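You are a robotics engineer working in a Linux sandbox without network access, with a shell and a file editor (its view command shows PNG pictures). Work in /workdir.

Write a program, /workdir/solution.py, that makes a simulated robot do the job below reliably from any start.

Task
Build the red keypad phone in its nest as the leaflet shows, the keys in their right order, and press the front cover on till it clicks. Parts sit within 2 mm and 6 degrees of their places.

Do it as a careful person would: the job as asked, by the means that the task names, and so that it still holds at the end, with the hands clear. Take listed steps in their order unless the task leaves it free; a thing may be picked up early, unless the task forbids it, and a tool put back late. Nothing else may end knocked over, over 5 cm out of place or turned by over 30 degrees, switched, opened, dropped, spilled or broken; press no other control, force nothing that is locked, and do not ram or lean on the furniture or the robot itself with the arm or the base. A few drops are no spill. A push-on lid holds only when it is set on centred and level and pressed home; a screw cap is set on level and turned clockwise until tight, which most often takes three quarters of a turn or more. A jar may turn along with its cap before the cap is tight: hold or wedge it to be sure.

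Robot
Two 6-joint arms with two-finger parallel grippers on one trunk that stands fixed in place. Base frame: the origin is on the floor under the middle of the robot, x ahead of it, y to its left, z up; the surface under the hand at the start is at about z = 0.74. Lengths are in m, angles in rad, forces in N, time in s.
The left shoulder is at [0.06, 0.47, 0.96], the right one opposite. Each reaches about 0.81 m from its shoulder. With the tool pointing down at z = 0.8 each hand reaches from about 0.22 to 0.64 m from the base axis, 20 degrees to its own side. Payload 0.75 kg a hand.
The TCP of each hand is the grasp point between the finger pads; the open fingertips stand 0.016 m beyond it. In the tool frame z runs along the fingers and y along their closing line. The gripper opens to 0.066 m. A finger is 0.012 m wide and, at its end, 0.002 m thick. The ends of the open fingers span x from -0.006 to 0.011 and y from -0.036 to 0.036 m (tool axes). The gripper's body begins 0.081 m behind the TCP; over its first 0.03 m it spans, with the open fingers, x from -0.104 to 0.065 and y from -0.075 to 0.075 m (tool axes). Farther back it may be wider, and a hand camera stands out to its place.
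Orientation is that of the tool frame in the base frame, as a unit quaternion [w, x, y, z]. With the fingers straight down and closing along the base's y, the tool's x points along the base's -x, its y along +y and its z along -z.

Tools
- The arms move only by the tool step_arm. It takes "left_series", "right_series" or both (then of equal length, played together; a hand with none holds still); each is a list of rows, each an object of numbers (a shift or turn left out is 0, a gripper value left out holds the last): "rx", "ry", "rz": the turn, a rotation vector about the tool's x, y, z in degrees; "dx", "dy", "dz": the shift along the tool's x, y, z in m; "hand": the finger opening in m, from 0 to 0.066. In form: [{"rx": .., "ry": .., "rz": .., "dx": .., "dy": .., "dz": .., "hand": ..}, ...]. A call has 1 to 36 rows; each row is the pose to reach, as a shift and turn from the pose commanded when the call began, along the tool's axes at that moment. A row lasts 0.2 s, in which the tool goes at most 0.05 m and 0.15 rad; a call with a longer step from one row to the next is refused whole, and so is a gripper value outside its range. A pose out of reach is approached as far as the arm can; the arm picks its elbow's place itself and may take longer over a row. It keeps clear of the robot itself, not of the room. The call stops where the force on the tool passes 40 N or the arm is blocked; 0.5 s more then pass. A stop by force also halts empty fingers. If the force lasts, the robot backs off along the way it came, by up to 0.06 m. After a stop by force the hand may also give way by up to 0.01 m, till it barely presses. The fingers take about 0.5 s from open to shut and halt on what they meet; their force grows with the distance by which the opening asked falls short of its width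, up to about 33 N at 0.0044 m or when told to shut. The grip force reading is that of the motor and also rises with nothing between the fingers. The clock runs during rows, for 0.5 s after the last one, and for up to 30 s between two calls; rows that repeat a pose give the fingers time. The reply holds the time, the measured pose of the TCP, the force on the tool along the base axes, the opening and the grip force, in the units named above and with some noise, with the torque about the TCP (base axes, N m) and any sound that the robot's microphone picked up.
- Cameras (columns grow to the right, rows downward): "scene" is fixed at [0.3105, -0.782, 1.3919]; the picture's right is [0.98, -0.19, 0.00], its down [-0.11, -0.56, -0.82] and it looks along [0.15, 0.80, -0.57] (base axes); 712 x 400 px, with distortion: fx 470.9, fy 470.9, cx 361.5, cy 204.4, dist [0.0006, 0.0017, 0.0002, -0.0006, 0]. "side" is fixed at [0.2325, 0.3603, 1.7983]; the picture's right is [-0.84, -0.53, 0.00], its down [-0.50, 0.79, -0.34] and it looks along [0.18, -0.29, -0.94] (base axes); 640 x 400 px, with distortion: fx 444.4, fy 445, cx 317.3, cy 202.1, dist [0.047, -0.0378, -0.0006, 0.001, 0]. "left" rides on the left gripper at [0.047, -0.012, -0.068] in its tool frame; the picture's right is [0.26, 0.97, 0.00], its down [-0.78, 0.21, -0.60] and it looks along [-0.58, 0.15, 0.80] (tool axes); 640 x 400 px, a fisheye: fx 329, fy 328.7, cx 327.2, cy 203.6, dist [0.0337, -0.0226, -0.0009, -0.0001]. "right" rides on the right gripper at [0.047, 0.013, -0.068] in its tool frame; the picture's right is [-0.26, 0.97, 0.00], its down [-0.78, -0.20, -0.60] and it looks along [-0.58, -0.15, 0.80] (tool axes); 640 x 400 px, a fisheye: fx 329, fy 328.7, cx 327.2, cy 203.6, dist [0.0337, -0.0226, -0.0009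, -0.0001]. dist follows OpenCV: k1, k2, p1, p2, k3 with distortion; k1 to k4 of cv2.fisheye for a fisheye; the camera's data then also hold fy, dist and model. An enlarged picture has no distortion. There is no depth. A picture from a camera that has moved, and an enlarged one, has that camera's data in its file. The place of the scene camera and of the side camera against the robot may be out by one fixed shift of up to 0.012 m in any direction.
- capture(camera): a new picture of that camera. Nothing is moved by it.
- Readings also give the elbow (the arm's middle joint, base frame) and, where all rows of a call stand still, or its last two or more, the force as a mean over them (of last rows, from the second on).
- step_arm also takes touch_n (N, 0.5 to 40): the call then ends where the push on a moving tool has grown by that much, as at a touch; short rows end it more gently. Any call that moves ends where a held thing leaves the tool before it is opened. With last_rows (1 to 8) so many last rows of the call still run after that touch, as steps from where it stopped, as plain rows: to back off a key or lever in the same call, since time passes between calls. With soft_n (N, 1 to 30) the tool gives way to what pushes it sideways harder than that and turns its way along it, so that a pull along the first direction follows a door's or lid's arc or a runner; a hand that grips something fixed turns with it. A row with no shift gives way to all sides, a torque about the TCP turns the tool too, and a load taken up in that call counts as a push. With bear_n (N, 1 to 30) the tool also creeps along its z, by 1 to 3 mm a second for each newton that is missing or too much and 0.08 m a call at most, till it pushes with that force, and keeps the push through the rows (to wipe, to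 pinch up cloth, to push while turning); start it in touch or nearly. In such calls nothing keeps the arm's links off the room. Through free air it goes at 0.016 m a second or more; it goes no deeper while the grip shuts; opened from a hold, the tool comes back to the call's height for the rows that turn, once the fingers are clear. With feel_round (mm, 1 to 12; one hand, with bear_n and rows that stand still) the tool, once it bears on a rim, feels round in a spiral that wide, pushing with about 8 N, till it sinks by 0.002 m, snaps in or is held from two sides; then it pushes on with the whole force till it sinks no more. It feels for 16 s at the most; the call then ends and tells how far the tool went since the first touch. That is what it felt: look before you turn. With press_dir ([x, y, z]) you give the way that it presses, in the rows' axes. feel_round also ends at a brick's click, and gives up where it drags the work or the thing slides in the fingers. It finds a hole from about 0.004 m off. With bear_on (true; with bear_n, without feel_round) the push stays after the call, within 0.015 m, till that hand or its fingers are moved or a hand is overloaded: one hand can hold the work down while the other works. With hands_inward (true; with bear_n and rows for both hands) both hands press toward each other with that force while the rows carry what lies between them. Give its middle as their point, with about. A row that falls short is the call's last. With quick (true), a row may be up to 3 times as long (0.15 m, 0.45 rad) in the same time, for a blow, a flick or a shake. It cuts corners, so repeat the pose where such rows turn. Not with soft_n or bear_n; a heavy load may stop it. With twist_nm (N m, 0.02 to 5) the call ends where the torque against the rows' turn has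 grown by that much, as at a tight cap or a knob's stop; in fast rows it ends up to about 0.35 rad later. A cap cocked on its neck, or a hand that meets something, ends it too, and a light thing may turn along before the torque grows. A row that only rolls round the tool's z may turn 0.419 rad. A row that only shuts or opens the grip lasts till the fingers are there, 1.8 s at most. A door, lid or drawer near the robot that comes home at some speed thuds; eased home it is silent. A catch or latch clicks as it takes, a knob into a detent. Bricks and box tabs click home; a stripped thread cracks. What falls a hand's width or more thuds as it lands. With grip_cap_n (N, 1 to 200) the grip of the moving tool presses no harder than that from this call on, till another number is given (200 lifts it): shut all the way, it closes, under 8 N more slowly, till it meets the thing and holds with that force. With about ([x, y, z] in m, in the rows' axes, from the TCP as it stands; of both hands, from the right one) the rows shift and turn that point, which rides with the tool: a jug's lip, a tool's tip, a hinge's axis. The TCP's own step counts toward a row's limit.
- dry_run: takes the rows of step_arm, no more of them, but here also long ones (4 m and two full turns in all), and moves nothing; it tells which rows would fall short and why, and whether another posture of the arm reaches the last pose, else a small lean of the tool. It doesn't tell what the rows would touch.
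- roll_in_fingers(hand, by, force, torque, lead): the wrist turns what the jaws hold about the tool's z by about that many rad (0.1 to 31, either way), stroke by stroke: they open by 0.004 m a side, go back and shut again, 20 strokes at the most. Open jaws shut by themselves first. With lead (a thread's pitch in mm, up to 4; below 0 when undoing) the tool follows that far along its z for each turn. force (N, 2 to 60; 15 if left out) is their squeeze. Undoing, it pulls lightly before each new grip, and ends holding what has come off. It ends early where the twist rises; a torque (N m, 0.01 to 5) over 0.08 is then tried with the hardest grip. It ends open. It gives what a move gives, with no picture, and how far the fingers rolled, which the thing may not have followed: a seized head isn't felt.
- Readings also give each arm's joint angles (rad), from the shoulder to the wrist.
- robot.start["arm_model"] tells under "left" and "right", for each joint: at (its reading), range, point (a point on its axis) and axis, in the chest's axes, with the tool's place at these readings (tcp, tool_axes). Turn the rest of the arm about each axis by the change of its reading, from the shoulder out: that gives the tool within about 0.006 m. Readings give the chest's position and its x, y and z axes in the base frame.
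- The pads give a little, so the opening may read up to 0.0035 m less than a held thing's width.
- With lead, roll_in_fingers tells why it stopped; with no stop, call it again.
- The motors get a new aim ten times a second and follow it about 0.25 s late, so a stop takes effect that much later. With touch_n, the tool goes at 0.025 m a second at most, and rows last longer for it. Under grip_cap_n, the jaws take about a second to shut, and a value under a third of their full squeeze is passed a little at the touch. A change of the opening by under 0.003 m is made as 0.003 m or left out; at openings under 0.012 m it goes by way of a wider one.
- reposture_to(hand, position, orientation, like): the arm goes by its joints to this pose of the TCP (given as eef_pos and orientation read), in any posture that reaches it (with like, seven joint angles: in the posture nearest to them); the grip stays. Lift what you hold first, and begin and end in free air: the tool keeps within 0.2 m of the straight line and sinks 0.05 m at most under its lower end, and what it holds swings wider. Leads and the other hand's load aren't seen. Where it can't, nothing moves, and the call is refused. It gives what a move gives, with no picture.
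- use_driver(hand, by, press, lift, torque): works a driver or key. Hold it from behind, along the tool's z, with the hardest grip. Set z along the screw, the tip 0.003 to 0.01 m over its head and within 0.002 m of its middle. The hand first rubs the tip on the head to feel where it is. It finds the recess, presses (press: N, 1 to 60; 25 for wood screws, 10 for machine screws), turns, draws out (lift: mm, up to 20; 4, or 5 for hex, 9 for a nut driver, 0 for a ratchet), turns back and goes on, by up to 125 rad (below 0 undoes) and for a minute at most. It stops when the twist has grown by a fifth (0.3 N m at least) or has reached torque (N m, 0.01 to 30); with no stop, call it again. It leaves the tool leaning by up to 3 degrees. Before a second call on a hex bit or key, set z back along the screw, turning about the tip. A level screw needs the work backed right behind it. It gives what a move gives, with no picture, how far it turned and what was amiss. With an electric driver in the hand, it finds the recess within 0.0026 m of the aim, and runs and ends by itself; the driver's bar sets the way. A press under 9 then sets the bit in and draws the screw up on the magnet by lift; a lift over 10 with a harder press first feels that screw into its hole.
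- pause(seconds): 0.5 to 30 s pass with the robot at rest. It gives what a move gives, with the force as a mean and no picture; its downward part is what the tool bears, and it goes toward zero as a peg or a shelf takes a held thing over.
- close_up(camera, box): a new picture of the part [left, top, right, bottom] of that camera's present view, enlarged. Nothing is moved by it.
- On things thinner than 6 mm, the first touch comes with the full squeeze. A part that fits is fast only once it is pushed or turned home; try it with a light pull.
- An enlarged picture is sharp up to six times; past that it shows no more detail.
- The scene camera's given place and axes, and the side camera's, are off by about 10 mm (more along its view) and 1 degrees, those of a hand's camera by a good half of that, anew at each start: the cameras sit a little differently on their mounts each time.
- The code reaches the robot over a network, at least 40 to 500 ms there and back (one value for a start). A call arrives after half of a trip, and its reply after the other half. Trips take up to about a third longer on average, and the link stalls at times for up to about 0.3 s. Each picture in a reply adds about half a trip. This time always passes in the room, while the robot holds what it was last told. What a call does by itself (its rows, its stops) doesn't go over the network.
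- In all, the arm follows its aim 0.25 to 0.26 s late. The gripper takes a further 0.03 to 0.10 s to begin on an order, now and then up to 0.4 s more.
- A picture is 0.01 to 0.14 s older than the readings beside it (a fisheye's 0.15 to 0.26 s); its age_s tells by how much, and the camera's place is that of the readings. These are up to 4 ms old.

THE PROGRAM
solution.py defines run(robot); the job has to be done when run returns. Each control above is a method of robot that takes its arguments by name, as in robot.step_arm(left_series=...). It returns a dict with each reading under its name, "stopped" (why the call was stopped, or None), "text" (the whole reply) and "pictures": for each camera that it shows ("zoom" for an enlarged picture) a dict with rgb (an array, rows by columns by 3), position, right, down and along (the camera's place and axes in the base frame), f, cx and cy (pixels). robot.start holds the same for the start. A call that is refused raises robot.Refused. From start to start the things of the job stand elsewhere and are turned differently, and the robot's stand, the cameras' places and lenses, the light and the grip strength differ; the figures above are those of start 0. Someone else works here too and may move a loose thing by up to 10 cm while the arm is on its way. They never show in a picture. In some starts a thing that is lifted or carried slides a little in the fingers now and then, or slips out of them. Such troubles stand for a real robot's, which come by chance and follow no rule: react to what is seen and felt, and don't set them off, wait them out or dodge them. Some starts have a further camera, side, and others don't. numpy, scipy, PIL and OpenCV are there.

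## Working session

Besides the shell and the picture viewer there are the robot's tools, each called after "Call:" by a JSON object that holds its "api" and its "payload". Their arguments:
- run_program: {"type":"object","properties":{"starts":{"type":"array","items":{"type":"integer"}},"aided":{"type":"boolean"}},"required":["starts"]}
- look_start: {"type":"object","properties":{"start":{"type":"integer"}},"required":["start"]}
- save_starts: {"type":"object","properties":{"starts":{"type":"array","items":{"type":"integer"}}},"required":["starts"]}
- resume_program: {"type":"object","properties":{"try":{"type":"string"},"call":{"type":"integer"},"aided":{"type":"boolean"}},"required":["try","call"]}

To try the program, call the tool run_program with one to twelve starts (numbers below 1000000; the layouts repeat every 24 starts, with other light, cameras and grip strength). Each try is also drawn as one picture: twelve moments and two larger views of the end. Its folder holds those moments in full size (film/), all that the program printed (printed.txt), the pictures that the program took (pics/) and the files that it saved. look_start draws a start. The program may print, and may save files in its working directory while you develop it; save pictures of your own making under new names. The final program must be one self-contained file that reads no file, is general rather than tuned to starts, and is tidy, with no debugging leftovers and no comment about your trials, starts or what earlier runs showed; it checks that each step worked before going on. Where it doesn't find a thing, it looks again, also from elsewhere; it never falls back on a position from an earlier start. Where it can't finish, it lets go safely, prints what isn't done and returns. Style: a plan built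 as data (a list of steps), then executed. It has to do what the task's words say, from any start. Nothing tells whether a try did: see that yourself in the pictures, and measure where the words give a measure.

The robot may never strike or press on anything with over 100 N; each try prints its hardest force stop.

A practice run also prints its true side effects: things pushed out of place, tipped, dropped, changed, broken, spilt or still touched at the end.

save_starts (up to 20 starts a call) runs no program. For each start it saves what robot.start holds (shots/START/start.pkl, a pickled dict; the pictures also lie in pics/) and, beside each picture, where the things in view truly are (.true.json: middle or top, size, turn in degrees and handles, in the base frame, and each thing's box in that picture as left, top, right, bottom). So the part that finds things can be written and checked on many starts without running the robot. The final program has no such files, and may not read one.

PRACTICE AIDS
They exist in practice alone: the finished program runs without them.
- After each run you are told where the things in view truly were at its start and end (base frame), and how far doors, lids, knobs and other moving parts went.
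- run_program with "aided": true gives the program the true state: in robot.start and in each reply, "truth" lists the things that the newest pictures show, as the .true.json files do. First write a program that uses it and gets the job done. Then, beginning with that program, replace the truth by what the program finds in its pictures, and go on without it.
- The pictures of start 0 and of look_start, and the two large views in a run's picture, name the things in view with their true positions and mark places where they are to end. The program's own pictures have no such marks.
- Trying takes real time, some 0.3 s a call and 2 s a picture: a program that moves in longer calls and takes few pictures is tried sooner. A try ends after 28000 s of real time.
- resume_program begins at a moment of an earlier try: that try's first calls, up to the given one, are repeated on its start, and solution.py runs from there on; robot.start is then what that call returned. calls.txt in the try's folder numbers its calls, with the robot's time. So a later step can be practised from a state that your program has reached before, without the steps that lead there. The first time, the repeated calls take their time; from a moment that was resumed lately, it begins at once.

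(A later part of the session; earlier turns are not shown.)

```bash
cd /workdir; cat src/4_arm.py
```

```text
# ---------------------------------------------------------------- free space

FLOOR_PLAN = (np.array([0.1, -0.75]), np.array([1.0, 0.75]))
PLAN_CELL = 1 * MM
RACK_HEIGHT = 0.011
LEAFLET_SLOPE = 2.6
PLATFORM_CELLS = 75
PLATFORM_HEIGHT = 0.1


class Terrain:
    """Heights over a grid that lies in the x-y plane of a frame."""

    def __init__(self, frame, low, cell, heights):
        self.to_local, self.low, self.cell, self.heights = inverse(frame), low, cell, heights

    def cells(self, points):
        local = carry(self.to_local, points)
        index = np.clip((local[..., :2] - self.low) / self.cell, 0, np.array(self.heights.shape) - 1).astype(int)
        return (index[..., 0], index[..., 1]), local[..., 2]

    def at(self, points):
        return self.heights[self.cells(points)[0]]

    def gaps(self, points):
        index, heights = self.cells(points)
        return heights - self.heights[index]

    def add_box(self, shape, place):
        grid = np.meshgrid(*(np.linspace(-0.5, 0.5, 2 + int(size / self.cell * 1.5)) * size for size in shape.size))
        index, heights = self.cells(carry(place, np.reshape(grid, (3, -1)).T + shape.middle))
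        np.maximum.at(self.heights, index, heights)


def relief_of(shape, place):
    """The heights of a shape that lies level, in fine detail."""
    cell, low = 0.2 * MM, np.array([-0.056, -0.091])
    heights = np.full(np.round(-2 * low / cell).astype(int), -1, np.float32)
    layers = [slab.rings(level) for slab in shape.slabs
              for level in ([slab.top] if slab.top_outline is None else np.linspace(slab.bottom, slab.top, 5))]
    for rings in sorted(layers, key=lambda rings: rings[0][0, 2]):
        cv2.fillPoly(heights, [np.int32(np.round(((ring[:, :2] - low) / cell - 0.5) * 16)[:, ::-1]) for ring in rings],
                     float(rings[0][0, 2]), cv2.LINE_8, 4)
    return Terrain(place, low, cell, heights)


def widened(mask, width):
    return cv2.dilate(np.uint8(mask), np.ones((2 * round(width / PLAN_CELL) + 1,) * 2, np.uint8)) > 0


class Table:
    """Where the pictures have shown bare mat, and what stands in the hands' way."""

    def __init__(self, height):
        self.height = height
        size = tuple(np.round((FLOOR_PLAN[1] - FLOOR_PLAN[0]) / PLAN_CELL).astype(int))
        self.bare, self.seen, self.nest = (np.zeros(size, bool) for _ in range(3))
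        self.leaflet = np.zeros(size, np.float32)
        self.clutter = self.terrain(np.full(size, 0.03, np.float32))

    def terrain(self, heights):
        return Terrain(pose(None, UP * self.height), FLOOR_PLAN[0], PLAN_CELL, heights)

    def height_under(self, shape, place):
        """The table's height as a part that touches it shows it best, else as the nest does."""
        lowest = carry(place, shape.corners)[:, 2].min()
        return lowest if lowest < self.height + 2.5 * MM else self.height

    def footprint(self, shape, place):
        mask = np.zeros(self.bare.shape, np.uint8)
        cells = np.int32((carry(place, shape.corners)[:, :2] - FLOOR_PLAN[0]) / PLAN_CELL)
        return cv2.fillConvexPoly(mask, cv2.convexHull(cells[:, ::-1].copy()), 1) > 0

    def note(self, picture, steepest=50 * DEG):
        """Add a picture and return the cells that it shows.

        Mat once seen stays bare, unless a thing shows up well away from all known things.
        """
        rows, columns = np.ogrid[:picture.size[1], :picture.size[0]]
        right, down = (columns - picture.centre[0]) / picture.focal, (rows - picture.centre[1]) / picture.focal
        slopes = -picture.camera[2, :3]
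        steep = slopes[0] * right + slopes[1] * down + slopes[2] > np.cos(steepest) * np.sqrt(right ** 2 + down ** 2 + 1)
        marks = np.uint8((1 + (hues_in(picture) == MAT)) * (steep & ~hidden_in(picture)))
        seen = inverse(picture.camera) @ pose(None, [*(FLOOR_PLAN[0] + PLAN_CELL / 2), self.height])
        lens = np.array([[picture.focal, 0, picture.centre[0]], [0, picture.focal, picture.centre[1]], [0, 0, 1]])
        marks = cv2.warpPerspective(marks, lens @ (seen[:3, [1, 0, 3]] * (PLAN_CELL, PLAN_CELL, 1)),
                                    self.bare.shape[::-1], flags=cv2.INTER_NEAREST | cv2.WARP_INVERSE_MAP)
        covered = marks == 1
        new = cv2.erode(np.uint8(covered & ~widened(~self.bare, 0.016)), np.ones((3, 3), np.uint8))
        self.bare = (self.bare | (marks == 2)) & ~(covered & widened(new, 0.018))
        self.seen |= marks > 0
        return marks > 0

    def redraw(self, pictures):
        """Forget what was known and go by these pictures."""
        self.bare[:] = self.seen[:] = False
        for picture in pictures:
            self.note(picture.arm.posed(picture))

    def find_leaflet(self, nest):
        """Whatever covers a wide area beyond the nest's middle is taken to rise steeply from its near edge."""
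        self.nest = self.footprint(NEST, nest)
        covered = np.uint8(~self.bare & self.seen & ~widened(self.nest, 0.02))[::4, ::4].copy()
        covered[:int((nest[0, 3] - FLOOR_PLAN[0][0]) / PLAN_CELL / 4)] = 0
        wide = cv2.morphologyEx(covered, cv2.MORPH_OPEN, np.ones((13, 41), np.uint8))
        behind = np.cumsum(np.maximum.accumulate(cv2.dilate(wide, np.ones((3, 9), np.uint8)), axis=0), axis=0)
        self.leaflet = cv2.resize(np.float32(behind * 4 * PLAN_CELL * LEAFLET_SLOPE), self.bare.shape[::-1],
                                  interpolation=cv2.INTER_NEAREST)
        self.furnish([])

    def ground(self, things):
        """The heights of everything but the nest, given the (shape, pose) pairs of the loose parts."""
        racks = cv2.GaussianBlur(np.float32(~self.bare & ~widened(self.nest, 0.006)), (0, 0), 1.0)
        ground = self.terrain(np.maximum(np.clip(racks * 1.4 - 0.2, 0, 1) * np.float32(RACK_HEIGHT), self.leaflet))
        ground.heights[:PLATFORM_CELLS] = PLATFORM_HEIGHT
        for shape, place in things:
            ground.add_box(shape, place)
        return ground

    def furnish(self, things):
        """Set the heights that moves through free air keep away from."""
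        heights = np.maximum(self.ground(things).heights, (self.nest | ~self.seen) * np.float32(0.024))
        self.clutter = self.terrain(cv2.dilate(heights, np.ones((17, 17), np.uint8)))

    def may_hold(self, shape, taken, with_nest):
        """A test for the points at which a shape's middle may lie, apart from these (shape, pose) pairs."""
        free = (self.leaflet == 0) & self.seen & (with_nest | ~widened(self.nest, 0.004))
        free[:PLATFORM_CELLS + 20] = False
        mask = widened(~self.bare & free, max(0.012, 0.8 * shape.radius)) & widened(free, 0.008)
        for other in taken:
            mask &= ~self.footprint(*other)
        return self.terrain(mask).at

    def open_spots(self, radius, near, things):
        """Points near another, each with bare mat this far round it."""
        free = self.bare & (self.ground(things).heights < 0.5 * MM) & ~self.nest
        room = cv2.distanceTransform(np.uint8(free), cv2.DIST_L2, 3)[::10, ::10] * PLAN_CELL
        spots = FLOOR_PLAN[0] + 10 * PLAN_CELL * np.argwhere(room > min(radius, 0.9 * room.max()))
        chosen = []
        for spot in spots[np.argsort(np.linalg.norm(spots - near, axis=1))]:
            if len(chosen) < 3 and all(np.linalg.norm(spot - other) > 0.05 for other in chosen):
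                chosen.append(spot)
        return [np.append(spot, self.height) for spot in chosen]


def box_points(x, y, z):
    """Points on the edges of a box."""
    grid = np.array(list(itertools.product(range(4), repeat=3)))
    grid = grid[np.isin(grid, (0, 3)).sum(axis=1) >= 2]
    low, high = np.array([x, y, z]).T
    return low + (high - low) * grid / 3


@functools.lru_cache(64)
def finger_points(opening, backs=(0, 2, 5, 10, 18, 30), margin=0.0):
    """Points round the fingers, in rings so many mm behind their tips."""
    rings = [np.column_stack([finger_section(max(back - UNSEEN_TIP, UNSEEN_TIP), side, opening, margin) * MM,
                              np.full(4, TIP[2] - back * MM)]) for back in backs for side in (1, -1)]
    return np.vstack([ring + (np.roll(ring, -1, 0) - ring) * share for ring in rings for share in (0, 0.25, 0.5, 0.75)])


def finger_corners(*backs):
    return finger_points(WIDE_OPEN, backs).reshape(-1, 16, 3)[:, :4].reshape(-1, 3)


WIDE_OPEN = 0.066
PALM = np.vstack([box_points((-0.104, 0.03), (-0.035, 0.035), (-0.15, -0.081)),
                  box_points((-0.03, 0.03), (-0.075, 0.075), (-0.11, -0.081)),
                  box_points((0.035, 0.068), (-0.035, 0.035), (-0.11, -0.064)),
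                  box_points((-0.03, 0.03), (-0.04, 0.04), (-0.22, -0.15)), finger_corners(70)])
OPEN_HAND = np.vstack([PALM, finger_corners(0, 30, 50), [TIP]])


# ---------------------------------------------------------------- the arms

CAMERA_MOUNT = {
    side: pose(turn(turn_vector(np.array([[0.256 * sign, 0.967, 0.0],
                                          [-0.776, 0.204 * sign, -0.597],
                                          [-0.578, 0.152 * sign, 0.802]]).T)),
               [0.047, -0.0125 * sign, -0.068])
    for side, sign in (("left", 1), ("right", -1))}
NEAREST_CAMERA_X = 0.2
JOINT_SIGNS = {"left": np.array([-1.0, 1, 1, -1, 1, -1]), "right": np.ones(6)}
JOINT_EFFORT = np.array([2.0, 2.0, 1.5, 0.7, 1.0, 0.5])

# A joint sticks while its command is within a band about the point where it just bears its
# load, and creeps toward that point meanwhile.
STICK = np.array([0.16, 0.5, 0.53, 0.16, 0.25, 0.18]) * DEG
STICK_PER_METRE = np.array([0.0, 1.4, 0.0, 0.0, 0.0, 0.0]) * DEG
SAG = np.array([0.0, 0.0, 0.33, 0.0, 0.09, 0.0]) * DEG
SAG_PER_METRE = np.array([0.0, 2.9, 0.0, 0.0, 0.0, 0.0]) * DEG
CREEP_GAIN = np.array([2.0, 6.0, 2.5, 1.0, 1.0, 1.0])
STIFFNESS = np.array([100.0, 265.0, 227.0, 30.0, 80.0, 30.0])
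LANDING_DRIFT = 0.7 * MM


class Arm:
    """One arm with its camera: its calibration, its commands and its last reading."""

    def __init__(self, robot, side, table):
        self.robot, self.side, self.table = robot, side, table
        self.lens = robot.start["pictures"][side]
        self.offsets = np.zeros(6)
        self.mount = CAMERA_MOUNT[side]
        self.load = np.zeros((0, 3))
        self.clicks = 0
        self.take(robot.start)
        self.lose_aim()

    def take(self, reply):
        self.reply = reply
        read = pose(from_quaternion(reply[self.side + "_orientation"]), reply[self.side + "_eef_pos"])
        self.read_joints = joints_at(self.side, read)
        self.opening = reply[self.side + "_opening"]

    def lose_aim(self):
        """Guess the command from the reading, till the next absolute move sets it."""
        self.aim = self.aim_for(self.joints)
        self.aim_known = False

    @property
    def joints(self):
        return self.read_joints + self.offsets

    @property
    def tool(self):
        return tool_at(self.side, self.joints)

    def solve(self, tool, slack=0.0):
        """The joints for a tool pose, or None where it is out of reach."""
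        joints = joints_at(self.side, tool)
        return joints if in_range(joints, slack) and in_range(joints - self.offsets) else None

    def aim_for(self, joints, urge=0.0):
        """The command at which the arm rests with these true joint angles, pulling this far toward a side."""
        tool, _, points = chain(self.side, joints)
        lever = np.linalg.norm(((points[3] + tool[:3, 3]) / 2 - points[0])[:2])
        stick = 0.95 * (STICK + STICK_PER_METRE * lever)
        return joints - self.offsets - SAG - SAG_PER_METRE * lever + np.clip(urge, -stick, stick)

    def play(self, aims, opening=None, **options):
        """Run commands, one a row."""
        aims = np.clip(aims, JOINT_MIN, JOINT_MAX)
        for first in range(0, len(aims), 30):
            batch = aims[first:first + 30]
            start = tool_at(self.side, self.aim)
            rows = []
            for aim in batch:
                step = difference(start, tool_at(self.side, aim)) / [1, 1, 1, DEG, DEG, DEG]
                rows.append(dict(zip(("dx", "dy", "dz", "rx", "ry", "rz"), step.round(6).tolist())))
                if opening is not None:
                    rows[-1]["hand"] = float(np.clip(opening, 0, WIDE_OPEN))
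            try:
                self.take(self.robot.step_arm(**{self.side + "_series": rows}, **options))
            except self.robot.Refused as refusal:
                raise Stopped("the %s arm refused a move: %s" % (self.side, refusal)) from refusal
            self.aim = batch[-1]
            self.clicks += any(sound in str(self.reply.get("heard")) for sound in ("click", "snap"))
            if self.reply["stopped"] or any("out of reach" in key for key in self.reply):
                self.lose_aim()
                raise Stopped("the %s arm stopped: %s" % (self.side, self.reply["stopped"] or "out of reach"))

    def rows_to(self, aims, pace=1.0, last=None):
        """The way through these commands, cut into rows that the robot accepts."""
        rows, last = [], self.aim if last is None else last
        for aim in aims:
            count = 1
            while True:
                part = [last + (aim - last) * (i + 1) / count for i in range(count)]
                tools = [tool_at(self.side, joints) for joints in [last] + part]
                steps = np.array([difference(a, b) for a, b in zip(tools, tools[1:])])
                size = max(np.linalg.norm(steps[:, :3], axis=1).max() / 0.04,
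                           np.linalg.norm(steps[:, 3:], axis=1).max() / 0.14,
                           np.abs(aim - last).max() / count / 0.18) / pace
                if size <= 1:
                    break
                count = max(count + 1, int(count * size))
            rows, last = rows + part, aim
        return rows

    def fix_aim(self):
        """Repeat the command as an absolute move, after which it is known exactly."""
        tool = tool_at(self.side, self.aim)
        like = np.insert(self.aim * JOINT_SIGNS[self.side], 2, 0.0)
        with contextlib.suppress(self.robot.Refused):
            self.take(self.robot.reposture_to(hand=self.side, position=tool[:3, 3].tolist(),
                                              orientation=to_quaternion(tool[:3, :3]), like=like.tolist()))
            self.aim_known = True

    def clearance(self, joints):
        """The least gap under the hand and its load."""
        return self.table.clutter.gaps(carry(tool_at(self.side, joints), np.vstack([OPEN_HAND, self.load]))).min()

    def raised(self, joints, height):
        """A posture with the tool higher by so much, drawn back as far as the reach demands."""
        tool = tool_at(self.side, joints)
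        inward = unit((SHOULDER[self.side] - tool[:3, 3]) * (1, 1, 0))
        for back in np.arange(0.2, 1.5, 0.3) * height:
            lifted = self.solve(shifted(tool, UP * height + inward * back))
            if lifted is not None:
                return lifted
        return joints - np.array([0, 2 * height, 0, 0, 0, 0])

    def route(self, goal):
        """Postures that lead to the goal with the most room that there is to be had."""
        start, best = self.joints, None
        enough = min(0.02, self.clearance(start), self.clearance(goal)) - 0.002
        for height in (0.0, 0.03, 0.06, 0.1, 0.16, 0.24):
            way = [self.raised(start, height), self.raised(goal, height), goal] if height else [goal]
            room = min(self.clearance(a + (b - a) * share) for a, b in zip([start] + way, way)
                       for share in np.linspace(0, 1, 3 + int(np.abs(b - a).max() / 0.06)))
            if room >= enough:
                return way
            if best is None or room > best[0]:
                best = room, way
        if best[0] < min(enough, 0) - 0.02:
            raise Trouble("no free way for the %s hand" % self.side)
        return best[1]

    def go(self, goal, opening=None):
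        """Move through free air to a posture."""
        way = self.route(goal)
        aims = [self.aim_for(joints, joints - before) for joints, before in zip(way, [self.joints] + way)]
        uncapped = {"grip_cap_n": 200} if opening else {}
        self.play(self.rows_to(aims, 0.6 if len(self.load) else 1.0), opening, **uncapped)
        if not self.aim_known:
            self.fix_aim()

    def follow(self, way, opening=None, pace=0.25):
        """Go through nearby postures, after taking up the slack of the joints that have to move."""
        present = self.joints
        urge = CREEP_GAIN * (way[-1] - present)
        taut = self.rows_to([self.aim_for(present, 0.8 * CREEP_GAIN * (way[0] - present))])
        self.play(taut + self.rows_to([self.aim_for(joints, urge) for joints in way], pace, taut[-1]), opening)

    def slide(self, goal, opening=None):
        """Move the tool in a straight line to a pose."""
        start = self.tool
        step = difference(start, goal)
        count = 1 + int(np.linalg.norm(step[:3]) / 0.01)
        self.follow([joints_at(self.side, start @ twist(step * (i + 1) / count)) for i in range(count)], opening)

    def miss(self, goal, point):
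        """How far a point that rides with the tool, and the tool's turn, are from the goal's."""
        tool = self.tool
        return np.concatenate([carry(goal, point) - carry(tool, point), turn_vector(goal[:3, :3] @ tool[:3, :3].T)])

    def settle(self, goal, points, tolerance, yaw=0.0, steady=False):
        """Correct the command till points that ride with the tool are near their goals; return what is still missing.

        The tolerance is given along two level axes, turned by the yaw, and upward. To be steady,
        the points must also be bound to stay within it for a moment as the arm creeps on.
        """
        joints, middle, tries = joints_at(self.side, goal), points.mean(axis=0), 45 if steady else 20
        weights = np.repeat([1, max(np.linalg.norm(points - middle, axis=1).max(), 0.02)], 3)
        ease = np.array([1, 0.5, 1, 0.7, 0.7, 1])
        slopes = weights[:, None] * jacobian(self.side, joints, carry(goal, middle)) * ease
        solver = ease[:, None] * np.linalg.solve(slopes.T @ slopes + 1e-5 * np.eye(6), slopes.T) * weights
        learnt, before = np.zeros(6), None
        for done in range(tries):
            now = (carry(goal, points) - carry(self.tool, points)) @ about_z(yaw) / tolerance
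            off, limit = np.abs(now).max(), 1 + 1.5 * (done / tries) ** 2
            ahead = np.inf if before is None else np.abs(now + 0.7 * (now - before)).max()
            if off < limit and (ahead < limit or not steady):
                break
            if steady and off < 1.4 * limit and (before is None or ahead < off - 0.05):
                before = now
                self.play([self.aim])
                continue
            step = solver @ (self.miss(goal, middle) * (1, 1, 1, 0.5, 0.5, 0.7))
            self.play(self.rows_to([self.aim_for(joints, CREEP_GAIN * step) + learnt]))
            learnt, before = np.clip(learnt + np.clip(0.5 * step, -0.1 * DEG, 0.1 * DEG), -DEG, DEG), None
        else:
            self.aim_known = False
        return self.miss(goal, middle)

    def swing(self, point, rise):
        """Raise or lower a point that rides with the tool by the shoulder alone; the other joints stick meanwhile."""
        joints = self.joints
        joints[1] += rise / jacobian(self.side, joints, carry(self.tool, point))[2, 1]
        self.follow([joints], pace=0.12)

    def land(self, goal, points, sideways):
        """Sink along the shoulder's arc to a goal where something will stop the tool; return how far above it that was."""
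        middle = points.mean(axis=0)
        arc = jacobian(self.side, joints_at(self.side, goal), carry(goal, middle))[:3, 1]
        inward = unit((SHOULDER[self.side] - goal[:3, 3]) * (1, 1, 0))
        above = shifted(goal, arc / arc[2] * 8 * MM + inward * LANDING_DRIFT)
        if abs(self.miss(above, middle)[2]) > 3 * MM:
            self.slide(above)
        self.settle(above, points, (sideways, sideways, max(sideways, 1.3 * MM)))
        for press in (3.5 * MM, 7 * MM):
            self.swing(middle, self.miss(goal, middle)[2] - press)
            if self.miss(goal, middle)[2] > -0.7 * MM:
                break
        return -self.miss(goal, middle)[2]

    def push(self, joints, point, force):
        """Push straight down with a point that rides with the tool, and that just touches in this posture."""
        urge = -force * jacobian(self.side, joints, carry(tool_at(self.side, joints), point))[2] / STIFFNESS
        aim = self.aim_for(joints, urge) + urge
        self.play(self.rows_to([aim], 0.15) + [aim])

    def relax(self):
        """Stop pressing, without moving."""
        self.play([self.aim_for(self.joints, np.array([0, -0.3 * DEG, 0, 0, 0, 0]))] * 2)

    def grip(self, opening, **options):
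        """Work the fingers while the arm's command stays as it is."""
        self.play([self.aim] * 2, opening, **options)

    def photo(self, point=None, radius=0.0):
        """An enlarged picture of a ball about a point, or of the whole view."""
        self.take(self.robot.pause(seconds=0.5))
        tool, (height, width) = self.tool, self.lens["rgb"].shape[:2]
        camera, box = tool @ self.mount, np.array([0.5 * width - 0.55 * height, 0, 0.5 * width + 0.55 * height, height])
        if point is not None:
            seen = carry(inverse(camera), point)
            aside = np.hypot(seen[0], seen[1]) + 1e-9
            centre = self.lens["f"] * np.arctan2(aside, seen[2]) * seen[:2] / aside + (self.lens["cx"], self.lens["cy"])
            half = np.clip(self.lens["f"] * np.arctan(radius / np.linalg.norm(seen)), 40, height / 2)
            centre = np.clip(centre, half, (width - half, height - half))
            box = np.concatenate([centre - half, centre + half])
        shot = self.robot.close_up(camera=self.side, box=[int(edge) for edge in box])["pictures"]["zoom"]
        picture = Picture(np.asarray(shot["rgb"], np.uint8), shot["f"], np.array([shot["cx"], shot["cy"]]), camera)
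        picture.arm, picture.read_joints, picture.opening = self, self.read_joints, self.opening
        return self.posed(picture)

    def posed(self, picture):
        """A picture of this arm's camera, placed by the calibration as it is now."""
        tool = tool_at(self.side, picture.read_joints + self.offsets)
        picture.camera, picture.hiding = tool @ self.mount, [(fingers_shape(picture.opening, 0, 65, 0.7), tool)]
        return picture

    def viewpoint(self, point, distance, toward=UP, spin=None):
        """A posture whose camera sees a point from about this direction, between the open fingers."""
        postures, present = [], self.joints
        gaze = unit(carry(inverse(self.mount), TIP + (0.005, 0, 0)))
        to_tool = pose(about_x(np.pi) @ turn(np.cross(gaze, UP))) @ inverse(self.mount)
        for slant, bearing in [(0, 0)] + list(itertools.product((13, 26, 39, 50), range(0, 360, 30))):
            aside = about_z(bearing * DEG) @ about_y(slant * DEG)
            off = np.arccos(np.clip(aside[:, 2] @ unit(toward), -1, 1))
            for roll, farther in itertools.product(np.arange(0, 360, 24) * DEG, (1.0, 1.3)):
                camera = pose(aside @ about_z(roll), point + aside[:, 2] * distance * farther)
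                joints = self.solve(camera @ to_tool, 0.08)
                if joints is not None and camera[0, 3] > NEAREST_CAMERA_X:
                    cost = 4 * off + 3 * (farther - 1) + 0.25 * JOINT_EFFORT @ np.abs(joints - present) + 0.3 * abs(joints[3])
                    postures.append((cost + (0 if spin is None else abs(joints[5] - spin)), len(postures), joints))
        for _, _, joints in sorted(postures):
            if self.clearance(joints) > 0.015:
                return joints
        raise Trouble("the %s camera cannot be brought to look there" % self.side)

    def look(self, point, distance, radius, toward=UP, spin=None):
        self.go(self.viewpoint(point, distance, toward, spin), WIDE_OPEN)
        return self.photo(point, radius)

    def park(self):
        outward, self.aim_known = 0.25 if self.side == "left" else -0.25, False
        self.go(np.array([outward, -0.55, 2.25, 0.0, 1.3, np.clip(self.joints[5], -1.5, 1.5)]))


# ---------------------------------------------------------------- calibration

OFFSET_DOUBT = np.array([1.5, 0.7, 0.7, 4.0, 2.5, 2.0]) * DEG
MOUNT_DOUBT = np.array([7 * MM] * 3 + [1.2 * DEG] * 3)
NEST_DOUBT = np.array([0.1, 0.1, 0.01, 0.05 * DEG, 0.05 * DEG, 1.0])


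class Calibration:
    """The joints' offsets, the cameras' mounts and the nest's pose, from sights of the fingers and the nest."""

    def __init__(self, arms):
        self.arms, self.sights = arms, []
        self.numbers = np.zeros(12 * len(arms) + 6)
        self.doubt = np.concatenate([OFFSET_DOUBT, MOUNT_DOUBT] * len(arms) + [NEST_DOUBT])
        self.nest_guess, self.has_nest = np.eye(4), False

    def guess_nest(self, seen, height):
        self.nest_guess, self.has_nest = pose(about_z(yaw_of(seen)), [seen[0, 3], seen[1, 3], height]), True

    @property
    def nest(self):
        return self.nest_guess @ twist(self.numbers[-6:])

    def of_arm(self, arm, numbers):
        first = 12 * self.arms.index(arm)
        return numbers[first:first + 6], CAMERA_MOUNT[arm.side] @ twist(numbers[first + 6:first + 12])

    def misses(self, numbers):
        result = [numbers / self.doubt]
        for arm, joints, seen, weight in self.sights:
            offsets, mount = self.of_arm(arm, numbers)
            thing = np.eye(4) if joints is None else (
                inverse(tool_at(arm.side, joints + offsets)) @ self.nest_guess @ twist(numbers[-6:]))
            result.append(weight @ difference(seen, inverse(mount) @ thing))
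        return np.concatenate(result)

    def add(self, arm, picture, estimate, of_nest):
        seen = inverse(picture.camera) @ estimate.pose
        self.sights.append((arm, picture.read_joints if of_nest else None, seen,
                            np.linalg.cholesky(np.linalg.inv(estimate.covariance)).T))
        self.numbers = least_squares(self.misses, self.numbers, x_scale=self.doubt, loss="soft_l1", f_scale=2.5,
                                     max_nfev=12).x
        for each in self.arms:
            each.offsets, each.mount = self.of_arm(each, self.numbers)

    def add_fingers(self, arm):
        """Picture the fingers, half shut and open, to learn where the camera sits on the hand."""
        shifts = np.array(list(itertools.product((-0.016, -0.005, 0.005, 0.016), repeat=3)))
        for opening in (0.028, WIDE_OPEN):
            arm.grip(opening)
            picture, tool = arm.photo(carry(arm.tool, TIP / 2), 0.05), arm.tool
            fingers, roots = fingers_shape(arm.opening, 0, 32), fingers_shape(arm.opening, 28, 65, 1.0)

            def fit_from(start, doubt, finest):
                picture.hiding = [(roots, start)]
                return fit(picture, fingers, Estimate(start, spread(0.01, 1.5 * DEG if finest > 1 else 0.1)), (),
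                           spread(0.1 * MM, 0.3 * DEG), finest, Estimate(start, spread(doubt, 0)))

            best = max((fit_from(tool @ pose(None, shift), 0.006, 5) for shift in shifts), key=lambda e: e.score)
            best = fit_from(fit_from(best.pose, 2 * MM, 1).pose, 0.5 * MM, 1)
            if best.score < 0.55:
                return False
            self.add(arm, picture, best, of_nest=False)
            shifts = shifts[:1] * 0
        return True
```

```bash
cd /workdir/dev; cat hook.py x4.py holds.py lib.py build.sh tab.py
```

```text
# ---- dev hooks
import pickle,os,time,traceback,sys,copy
np.set_printoptions(linewidth=220,suppress=True,precision=1)
META=[]; SEEN=[]; LOGF=open('log.txt','w'); G=dict(calls=0,t=0,truth={},sounds=[])
TRUE={'red back shell':'back shell','white battery':'battery','ringer speaker':'speaker','vibration motor':'motor','motor':'motor','earpiece':'earpiece','keypad board':'board','key frame':'key frame','small display':'display','red front cover':'front cover','call key row':'call row','key row one to three':'row 123','key row four to six':'row 456','key row seven to nine':'row 789','star key row':'row *0#'}
def log(*a): print('%4d %6.1f'%(G['calls'],G['t']),*a,file=LOGF,flush=True)
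def dump(name,x): pickle.dump(x,open(name,'wb'))
def P(p): return '[%.1f %.1f %.1f|y%.1f t%.1f]'%(*(p[:3,3]*1e3),yaw_of(p)/DEG,tilt_of(p)/DEG)
def D(a,b):
    d=difference(a,b); return '(%.2f %.2f %.2f|%.1f %.1f %.1f)'%(*(d[:3]*1e3),*(d[3:]/DEG))
class Proxy:
    def __init__(s,r): s.r=r; s.start=r.start; s.Refused=r.Refused
    def __getattr__(s,n):
        f=getattr(s.r,n)
        def g(**k):
            x=f(**k); G['calls']+=1; G['t']=x.get('time',G['t'])
            if x.get('truth'): G['truth']=x['truth']
            extra={a:b for a,b in x.items() if 'joints allow' not in a and 'cx and cy' not in a and not a.startswith(('left_','right_','chest')) and a not in('time','text','pictures','truth','stopped','stops so far')}
            if extra or x.get('stopped'): log('   !!',n,x.get('stopped'),str(extra)[:300])
            return x
        return g
def truth(name):
    T=G['truth']
    for t in (T if isinstance(T,list) else []):
        if TRUE.get(t.get('name'))==name: return 'T[%.0f %.0f %.0f|y%.0f t%.0f]'%(t['centre'][0]*1e3,t['centre'][1]*1e3,t['foot_top_z'][0]*1e3,t['yaw'],t['tilt'])
_photo=Arm.photo
def photo(self,*a,**k):
    p=_photo(self,*a,**k); p.number=len(META); G['pic']=p.number
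    META.append(dict(side=self.side,focal=p.focal,centre=p.centre,camera=p.camera,read=self.read_joints,opening=self.opening,tool=self.tool,time=self.reply['time'],by=sys._getframe(1).f_code.co_name,truth=G['truth']))
    dump('meta.pkl',META); return p
Arm.photo=photo
def wrap(cls,name,after=None,before=None):
    f=getattr(cls,name)
    def g(self,*a,**k):
        if before: before(self,*a,**k)
        c,t=G['calls'],time.process_time()
        try: r=f(self,*a,**k)
        except Trouble as e:
            if not getattr(e,'told',0): log('  TROUBLE in',name,type(e).__name__,e,'pic',G.get('pic')); e.told=1
            raise
        G['n'],G['cpu']=G['calls']-c,time.process_time()-t
        if after: after(self,r,*a,**k)
        return r
    setattr(cls,name,g)
def note(name,p): SEEN.append((G.get('pic'),name,p)); dump('seen.pkl',SEEN)
def mv(m):
    h=m.grasp.hold
    return '%s%s%s c%.1f w%.0f o%.0f lean%.0f tip%s'%(m.arm.side[0],'L' if m.grasp.ledge else '' if m.grasp.square is None else '~','>seat' if m.to_seat else '>'+face_up(m.target),m.cost,m.grasp.width*1e3,m.opening*1e3,np.degrees(np.arcsin(h[2,0])),carry(h,TIP)*1e3)+' tool tilt %.0f'%(180-tilt_of(m.target@h)/DEG)+' '+P(m.target)
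def cal_after(w,r,side):
    c=w.calibration; n=c.numbers; k=12*list(w.arms).index(side)
    log('cal',side,'off',n[k:k+6]/DEG,'mount',n[k+6:k+9]*1e3,n[k+9:k+12]/DEG,'nest',P(c.nest),'res',np.sqrt((c.misses(n)[30:].reshape(-1,6)**2).mean(1)))
wrap(Workplace,'calibrate',cal_after)
wrap(Workplace,'survey',lambda w,r:log('survey pic',G['pic'],'cpu %.0f missing'%G['cpu'],[n for n in SEATS if n not in w.loose and n not in w.seated]))
def insp(w,r,name,guess):
    s=w.loose[name][0] if r else guess
    note(name,s.pose); log(' inspect',name,r,'pic',G['pic'],P(s.pose),'%.2f'%s.score,'off '+D(w.seat_of(name),s.pose)+' ps %.2f %.2f'%(G['ps'],G['ss']) if np.linalg.norm((w.seat_of(name)-s.pose)[:3,3])<0.03 else '','cpu %.1f'%G['cpu'],truth(name))
wrap(Workplace,'inspect',insp)
wrap(Workplace,'look_round',lambda w,r,name,c:log(' look_round',name,len(r)))
wrap(Planner,'best_move',lambda s,r,*a:log(' plan',mv(r),'cpu %.1f'%G['cpu']))
wrap(Planner,'move_as_held',lambda s,r,*a:log(' as held',mv(r),'room %.1f'%(s.finger_room(r.grasp,shifted(r.target,UP*s.rise*r.to_seat))*1e3)))
def sight(h,r,g): note(h.name,r.pose); log('  see pic',G['pic'],P(r.pose),'%.2f'%r.score,'d',D(g.pose,r.pose),truth(h.name) or '')
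wrap(Handling,'sight',sight)
def mh(h,r,pic,holds,slips,*x):
    p=h.arm.tool@h.held.pose; G['hd']=np.abs(difference(holds[0],h.held.pose)/np.repeat([0.1*MM,0.2*DEG],3)).max()>1 and 'MOVED'+D(holds[0],h.held.pose) or ''
    if not x: note(h.name,p); log('  see pic',G['pic'],P(p),'%.2f'%h.held.score,'d',D(holds[0],h.held.pose),truth(h.name) or '')
wrap(Handling,'measure_hold',mh)
def sup(h,r):
    s=h.place.seat_of(h.name); p=h.arm.tool@h.held.pose; note(h.name,p); log('  phone pic',G['pic'],D(s,r@s),'%.2f %.2f'%(G.get('ps',0),G.get('ss',0)),'part off',D(r@s,p),'h%.2f'%h.held.score,G['hd'],truth(h.name) or '')
wrap(Handling,'sight_phone',sup)
_fit=fit
def fit(pic,shape,*a,**k):
    r=_fit(pic,shape,*a,**k)
    if shape.size[1]>0.16: G['ps']=r.score; G['ss']=0
    elif a and a[0].covariance is SUPPORT_DOUBT: G['ss']=r.score
    return r
_rev=Workplace.review
def review(w,*a):
    b=set(w.seated); _rev(w,*a)
    if b-set(w.seated): log(' STRUCK OFF',b-set(w.seated))
Workplace.review=review
wrap(Arm,'settle',lambda a,r,*x,**k:log('  settle n',G['n'],'miss',r*np.repeat([1e3,1/DEG],3)))
wrap(Arm,'land',lambda a,r,g,p,*x:log('  land short %.1f'%(r*1e3),'miss',a.miss(g,p.mean(0))*np.repeat([1e3,1/DEG],3),'q',a.joints[1:3]/DEG))
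wrap(Arm,'grip',lambda a,r,o,*x,**k:log('  grip %.1f -> %.1f'%(o*1e3,a.opening*1e3),'F',a.reply[a.side+'_grasp_force']))
for n in('pick','put_on_table','put_in_seat','recover'): wrap(Handling,n,None,lambda h,*a,n=n:log(' >',n))
wrap(Handling,'advance');wrap(Handling,'move')
wrap(Arm,'push',lambda a,r,j,p,f:log('  push',f,'F',a.reply[a.side+'_force'],'sunk',a.miss(tool_at(a.side,j),p)*np.repeat([1e3,1/DEG],3),'clicks',a.clicks))
wrap(Workplace,'note_seated',lambda w,r,n:log(' SEATED',n))
_carry_out=carry_out
def save_state(place,tag):
    keep=[(a,a.robot) for a in place.arms.values()]; over=place.overviews; place.overviews=[]
    for a,_ in keep: a.robot=None
    def plain(o):
        if isinstance(o,np.ndarray): return o
        if isinstance(o,dict): return {k:plain(v) for k,v in o.items()}
        if isinstance(o,(list,tuple)): return type(o)(plain(v) for v in o)
        if isinstance(o,Arm): return ('ARM',o.side)
        if isinstance(o,Estimate): return ('EST',o.pose,o.covariance,o.score)
        return o
    t=place.table; c=place.calibration
    S=dict(calls=G['calls'],place={k:plain(v) for k,v in vars(place).items() if k not in('table','arms','calibration','robot','phone')},
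      table=dict(height=t.height,bare=np.packbits(t.bare),seen=np.packbits(t.seen),leaflet=t.leaflet[::4,::4]),cal={k:plain(v) for k,v in vars(c).items() if k!='arms'},
      arms={s:{k:v for k,v in vars(a).items() if k not in('robot','table','lens','reply')} for s,a in place.arms.items()},lens={s:{k:v for k,v in a.lens.items() if k!='rgb'} for s,a in place.arms.items()})
    dump('state_%s.pkl'%tag,S); place.overviews=over
    for a,r in keep: a.robot=r
def load_state(robot,path):
    S=pickle.load(open(path,'rb')); G['calls']=S['calls']
    robot.start=dict(robot.start); robot.start['pictures']={s:dict(l,rgb=np.zeros((400,640,3),np.uint8)) for s,l in S['lens'].items()}
    if 'left_eef_pos' not in robot.start or 'right_eef_pos' not in robot.start: robot.start.update({k:v for k,v in robot.pause(seconds=0.5).items() if k!='pictures'})
    w=Workplace(robot)
    def back(o):
        if isinstance(o,tuple) and len(o) and isinstance(o[0],str) and o[0]=='ARM': return w.arms[o[1]]
        if isinstance(o,tuple) and len(o) and isinstance(o[0],str) and o[0]=='EST': return Estimate(*o[1:])
        if isinstance(o,dict): return {k:back(v) for k,v in o.items()}
        if isinstance(o,(list,tuple)): return type(o)(back(v) for v in o)
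        return o
    vars(w).update(back(S['place'])); vars(w.calibration).update(back(S['cal']))
    for s,a in w.arms.items(): vars(a).update(S['arms'][s])
    w.seated=list(w.seated)
    t=w.table; t.height=S['table']['height']
    for k in('bare','seen'): setattr(t,k,np.unpackbits(S['table'][k])[:t.bare.size].reshape(t.bare.shape)>0)
    t.leaflet=np.repeat(np.repeat(S['table']['leaflet'],4,0),4,1); t.nest=t.footprint(NEST,w.nest); t.furnish(w.loose_things())
    return w
def carry_out(place,step):
    k=PLAN.index(step)
    if k>=G.get('last',99): raise Trouble('last')
    if k!=G.get('k'):
        if not os.path.exists('state_%d.pkl'%k): save_state(place,k)
        log('=====',k,step.part,'(resume at call %d)'%G['calls']); G['k']=k
    _carry_out(place,step)
_run=run
def run(robot):
    try: _run(Proxy(robot))
    except Exception: log(traceback.format_exc()); print(traceback.format_exc()[-600:])
    log('END cpu %.0f'%time.process_time())
CALLF=open('calls.log','w')
_play=Arm.play
def play(self,aims,opening=None,**k):
    try: _play(self,aims,opening,**k)
    finally:
        r=self.reply; print('%4d %6.1f %s %-8s n%d'%(G['calls'],G['t'],self.side[0],sys._getframe(1).f_code.co_name,len(aims)),'aim',np.round(aims[-1]/DEG,2).tolist(),'r-a',np.round((self.read_joints-aims[-1])/DEG,2).tolist(),'tip',np.round(carry(self.tool,TIP)*1e3,1).tolist(),'F',r[self.side+'_force'],file=CALLF,flush=True)
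        if G.get('text'): print(r['text'],file=CALLF)
Arm.play=play
def resume(path,last=99):
    def run(robot):
        robot=Proxy(robot)
        try:
            w=load_state(robot,'/workdir/runs/'+path)
            G['last']=last; work(w)
        except Trouble as e: log('STOP',e)
        except Exception: log(traceback.format_exc()); print(traceback.format_exc()[-300:])
        log('END cpu %.0f'%time.process_time())
    return run
MOVES_PER_PART=6; MOST_TROUBLES=1
from lib import *
import re
def holds(run):
    """(part, step, hover pic, lift pic, [phone pics], hover pose, lift pose)"""
    S={(i,n):p for i,n,p in pickle.load(open('/workdir/runs/%s/seen.pkl'%run,'rb'))[::-1]}
    out=[];cur=None
    for l in open('/workdir/runs/%s/log.txt'%run):
        if m:=re.search(r'===== (\d+) (.*) \(',l): k,part=int(m[1]),m[2]
        elif ' plan ' in l: cur=dict(part=part,k=k,see=[],phone=[],held=False,call=int(l.split()[0])); out.append(cur)
        elif cur is None: continue
        elif (m:=re.search(r'see pic (\d+)',l)) and not cur['held']: cur['see'].append((int(m[1]),S.get((int(m[1]),part))))
        elif 'as held' in l: cur['held']=True
        elif m:=re.search(r'phone pic (\d+)',l): cur['phone'].append(int(m[1]))
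        elif m:=re.search(r'TROUBLE in sight.*pic (\d+)',l):
            if cur['held']: cur['phone'].append(int(m[1]))
            else: cur['see'].append((int(m[1]),None))
        elif m:=re.search(r'grip 0.0 -> ([\d.]+)',l): cur.setdefault('opening',float(m[1]))
    return out
def true_pose(meta,name):
    for t in meta['truth'] or []:
        if TRUE.get(t.get('name'))==name: return t
import glob,sys,json,pickle,time,os
for f in sorted(glob.glob('/workdir/src/*.py')): exec(compile(open(f).read(),f,'exec'))
np.set_printoptions(linewidth=200,suppress=True,precision=2)
def load(path):
    p=json.load(open(path[:-4]+'.json'))
    return Picture(cv2.imread(path)[...,::-1].copy(),p['f'],np.array([p['cx'],p['cy']]),pose(turn(turn_vector(np.array([p['right'],p['down'],p['along']]).T)),p['position']))
def draw(pic,scene,size=None):
    ids,lut,_=render(pic,scene); im=cv2.resize(np.uint8(pic.rgb),None,fx=2,fy=2,interpolation=cv2.INTER_CUBIC)
    e=(ids!=np.roll(ids,1,0))|(ids!=np.roll(ids,1,1))
    if size and size<600: e=e|np.roll(e,1,0)|np.roll(e,1,1)
    im[e]=(255,0,255)
    return im if size is None else cv2.resize(im,(size,size*im.shape[0]//im.shape[1]),interpolation=cv2.INTER_AREA)
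def save(im,path='/workdir/dev/v.png'): cv2.imwrite(path,np.ascontiguousarray(np.uint8(im)[...,::-1]))
def sheet(ims,cols,labels=None):
    h=max(i.shape[0] for i in ims); w=max(i.shape[1] for i in ims); W=np.zeros(((len(ims)+cols-1)//cols*h,cols*w,3),np.uint8)
    for k,i in enumerate(ims):
        W[k//cols*h:k//cols*h+i.shape[0],k%cols*w:k%cols*w+i.shape[1]]=i
        if labels: 
            for c,t in(((0,0,0),3),((255,255,0),1)): cv2.putText(W,labels[k],(k%cols*w+3,k//cols*h+14),0,0.45,c,t)
    save(W)
TRUE={'red back shell':'back shell','white battery':'battery','ringer speaker':'speaker','vibration motor':'motor','motor':'motor','earpiece':'earpiece','keypad board':'board','key frame':'key frame','small display':'display','red front cover':'front cover','call key row':'call row','key row one to three':'row 123','key row four to six':'row 456','key row seven to nine':'row 789','star key row':'row *0#'}
class Same:
    posed=staticmethod(lambda p:p)
def pics(run):
    d='/workdir/runs/'+run; M=pickle.load(open(d+'/meta.pkl','rb')); F=sorted(glob.glob(d+'/pics/*_zoom.png'),key=lambda f:int(os.path.basename(f).split('_')[0]))
    def get(i):
        m=M[i]; p=Picture(cv2.imread(F[i])[...,::-1].copy(),m['focal'],m['centre'],m['camera'],[(fingers_shape(m['opening'],0,65,0.5),m['tool'])]); p.meta=m; p.number=i; p.arm=Same; return p
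    return get,M
class FakeRobot:
    def __init__(s): s.start=pickle.load(open('/workdir/shots/0/start.pkl','rb'))
def state(path):
    src=open('/workdir/dev/hook.py').read(); g=dict(globals()); g['G']={}
    exec(src[src.index('def load_state'):src.index('def carry_out')],g); return g['load_state'](FakeRobot(),'/workdir/runs/'+path)
def P(p): return '[%.1f %.1f %.1f|y%.1f t%.1f]'%(*(p[:3,3]*1e3),yaw_of(p)/DEG,tilt_of(p)/DEG)
def zoom(p,sh,pl,size=400,m=0.002):
    c=p.pixels(carry(pl,sh.middle)); r=int(p.scale_at(pl[:3,3])*(sh.radius*1.0+m)); z=size/2/r
    return Picture(cv2.warpAffine(p.rgb,np.array([[z,0,size/2-z*c[0]],[0,z,size/2-z*c[1]]]),(size,size),flags=cv2.INTER_CUBIC),p.focal*z,(p.centre-c)*z+size/2,p.camera,())
def show(p,sh,pl,size=400,m=0.004,plain=False): return cv2.resize(draw(zoom(p,sh,pl,size,m),[] if plain else [(sh,pl)]),(size,size),interpolation=cv2.INTER_AREA)
def survey_pics(run,w):
    get,M=pics(run); last=int([l for l in open('/workdir/runs/%s/log.txt'%run) if 'survey pic' in l][0].split('pic')[1].split()[0])
    first=max(i for i,m in enumerate(M) if m['by']=='calibrate')+8
    return [get(i) for i in range(first,last+1)]
#!/bin/bash
cat /workdir/src/*.py "$@" > /workdir/solution.py
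# tab.py RUNprefix [part regex] : one line per move
import re,sys,glob
pat=sys.argv[2] if len(sys.argv)>2 else '.'
out=[]
for d in sorted(glob.glob('/workdir/runs/%s_start*'%sys.argv[1]),key=lambda d:int(d.split('start')[1])):
    s=d.split('start')[1]; part=None; cur=None; lastT=''
    for l in open(d+'/log.txt'):
        l=l.rstrip(); m=re.match(r' *(\d+) +[\d.]+ +(.*)',l)
        if not m: continue
        c,b=int(m[1]),m[2]
        T=re.search(r'T\[(\S+) (\S+) (\S+)\|y(\S+) t(\d+)\]',b)
        if b.startswith('====='): part=re.match(r'===== \d+ (.*) \(',b)[1]
        elif b.startswith('inspect'):
            if cur is not None and not cur.get('done'):
                cur['done']=1; cur['txt']+=' => %s t%s'%('ok' if 'True' in b else 'NOTFOUND',T[5] if T else '?')
            lastT=T[5] if T else '?'
        elif b.startswith('SEATED') and cur: cur['txt']+=' SEATED'
        elif b.startswith('plan'):
            p=re.match(r'plan (\S+(?: side)?) c(\S+) w(\d+) o(\d+) lean(\S+) tip\[(.*?)\]',b)
            cur=dict(part=part,txt='%-2s %4d %-7s %s c%.0f w%s L%s z%s t%s'%(s,c,part.split()[-1] if part[:3]=='row' else part[-7:],p[1],float(p[2]),p[3],p[5],p[6].split()[-1],lastT),n=0,ph=[]); out.append(cur)
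        elif cur and not cur.get('done'):
            if b.startswith('see'):
                cur['n']+=1
                if cur['n']==2 and T and not cur.get('held'):
                    e=re.search(r't([\d.]+)\] ([\d.]+)',b); cur['txt']+=' |lift t%s/%.0f s%s'%(T[5],float(e[1]),e[2][1:])
                elif cur.get('held'): cur['txt']+=' R'
            elif b.startswith('as held'): cur['held']=1
            elif b.startswith('phone'): cur['txt']+=' p%s%s'%(T[5] if T else '?','M' if 'MOVED' in b else '')
            elif b.startswith('TROUBLE'): cur['txt']+=' !'+('left' if 'left the tool' in b else 'FORCE' if 'force' in b else 'missed' if 'missed' in b else 'notseen' if 'not where' in b else b[11:50])
for o in out:
    if re.search(pat,o['part']): print(o['txt'])
```

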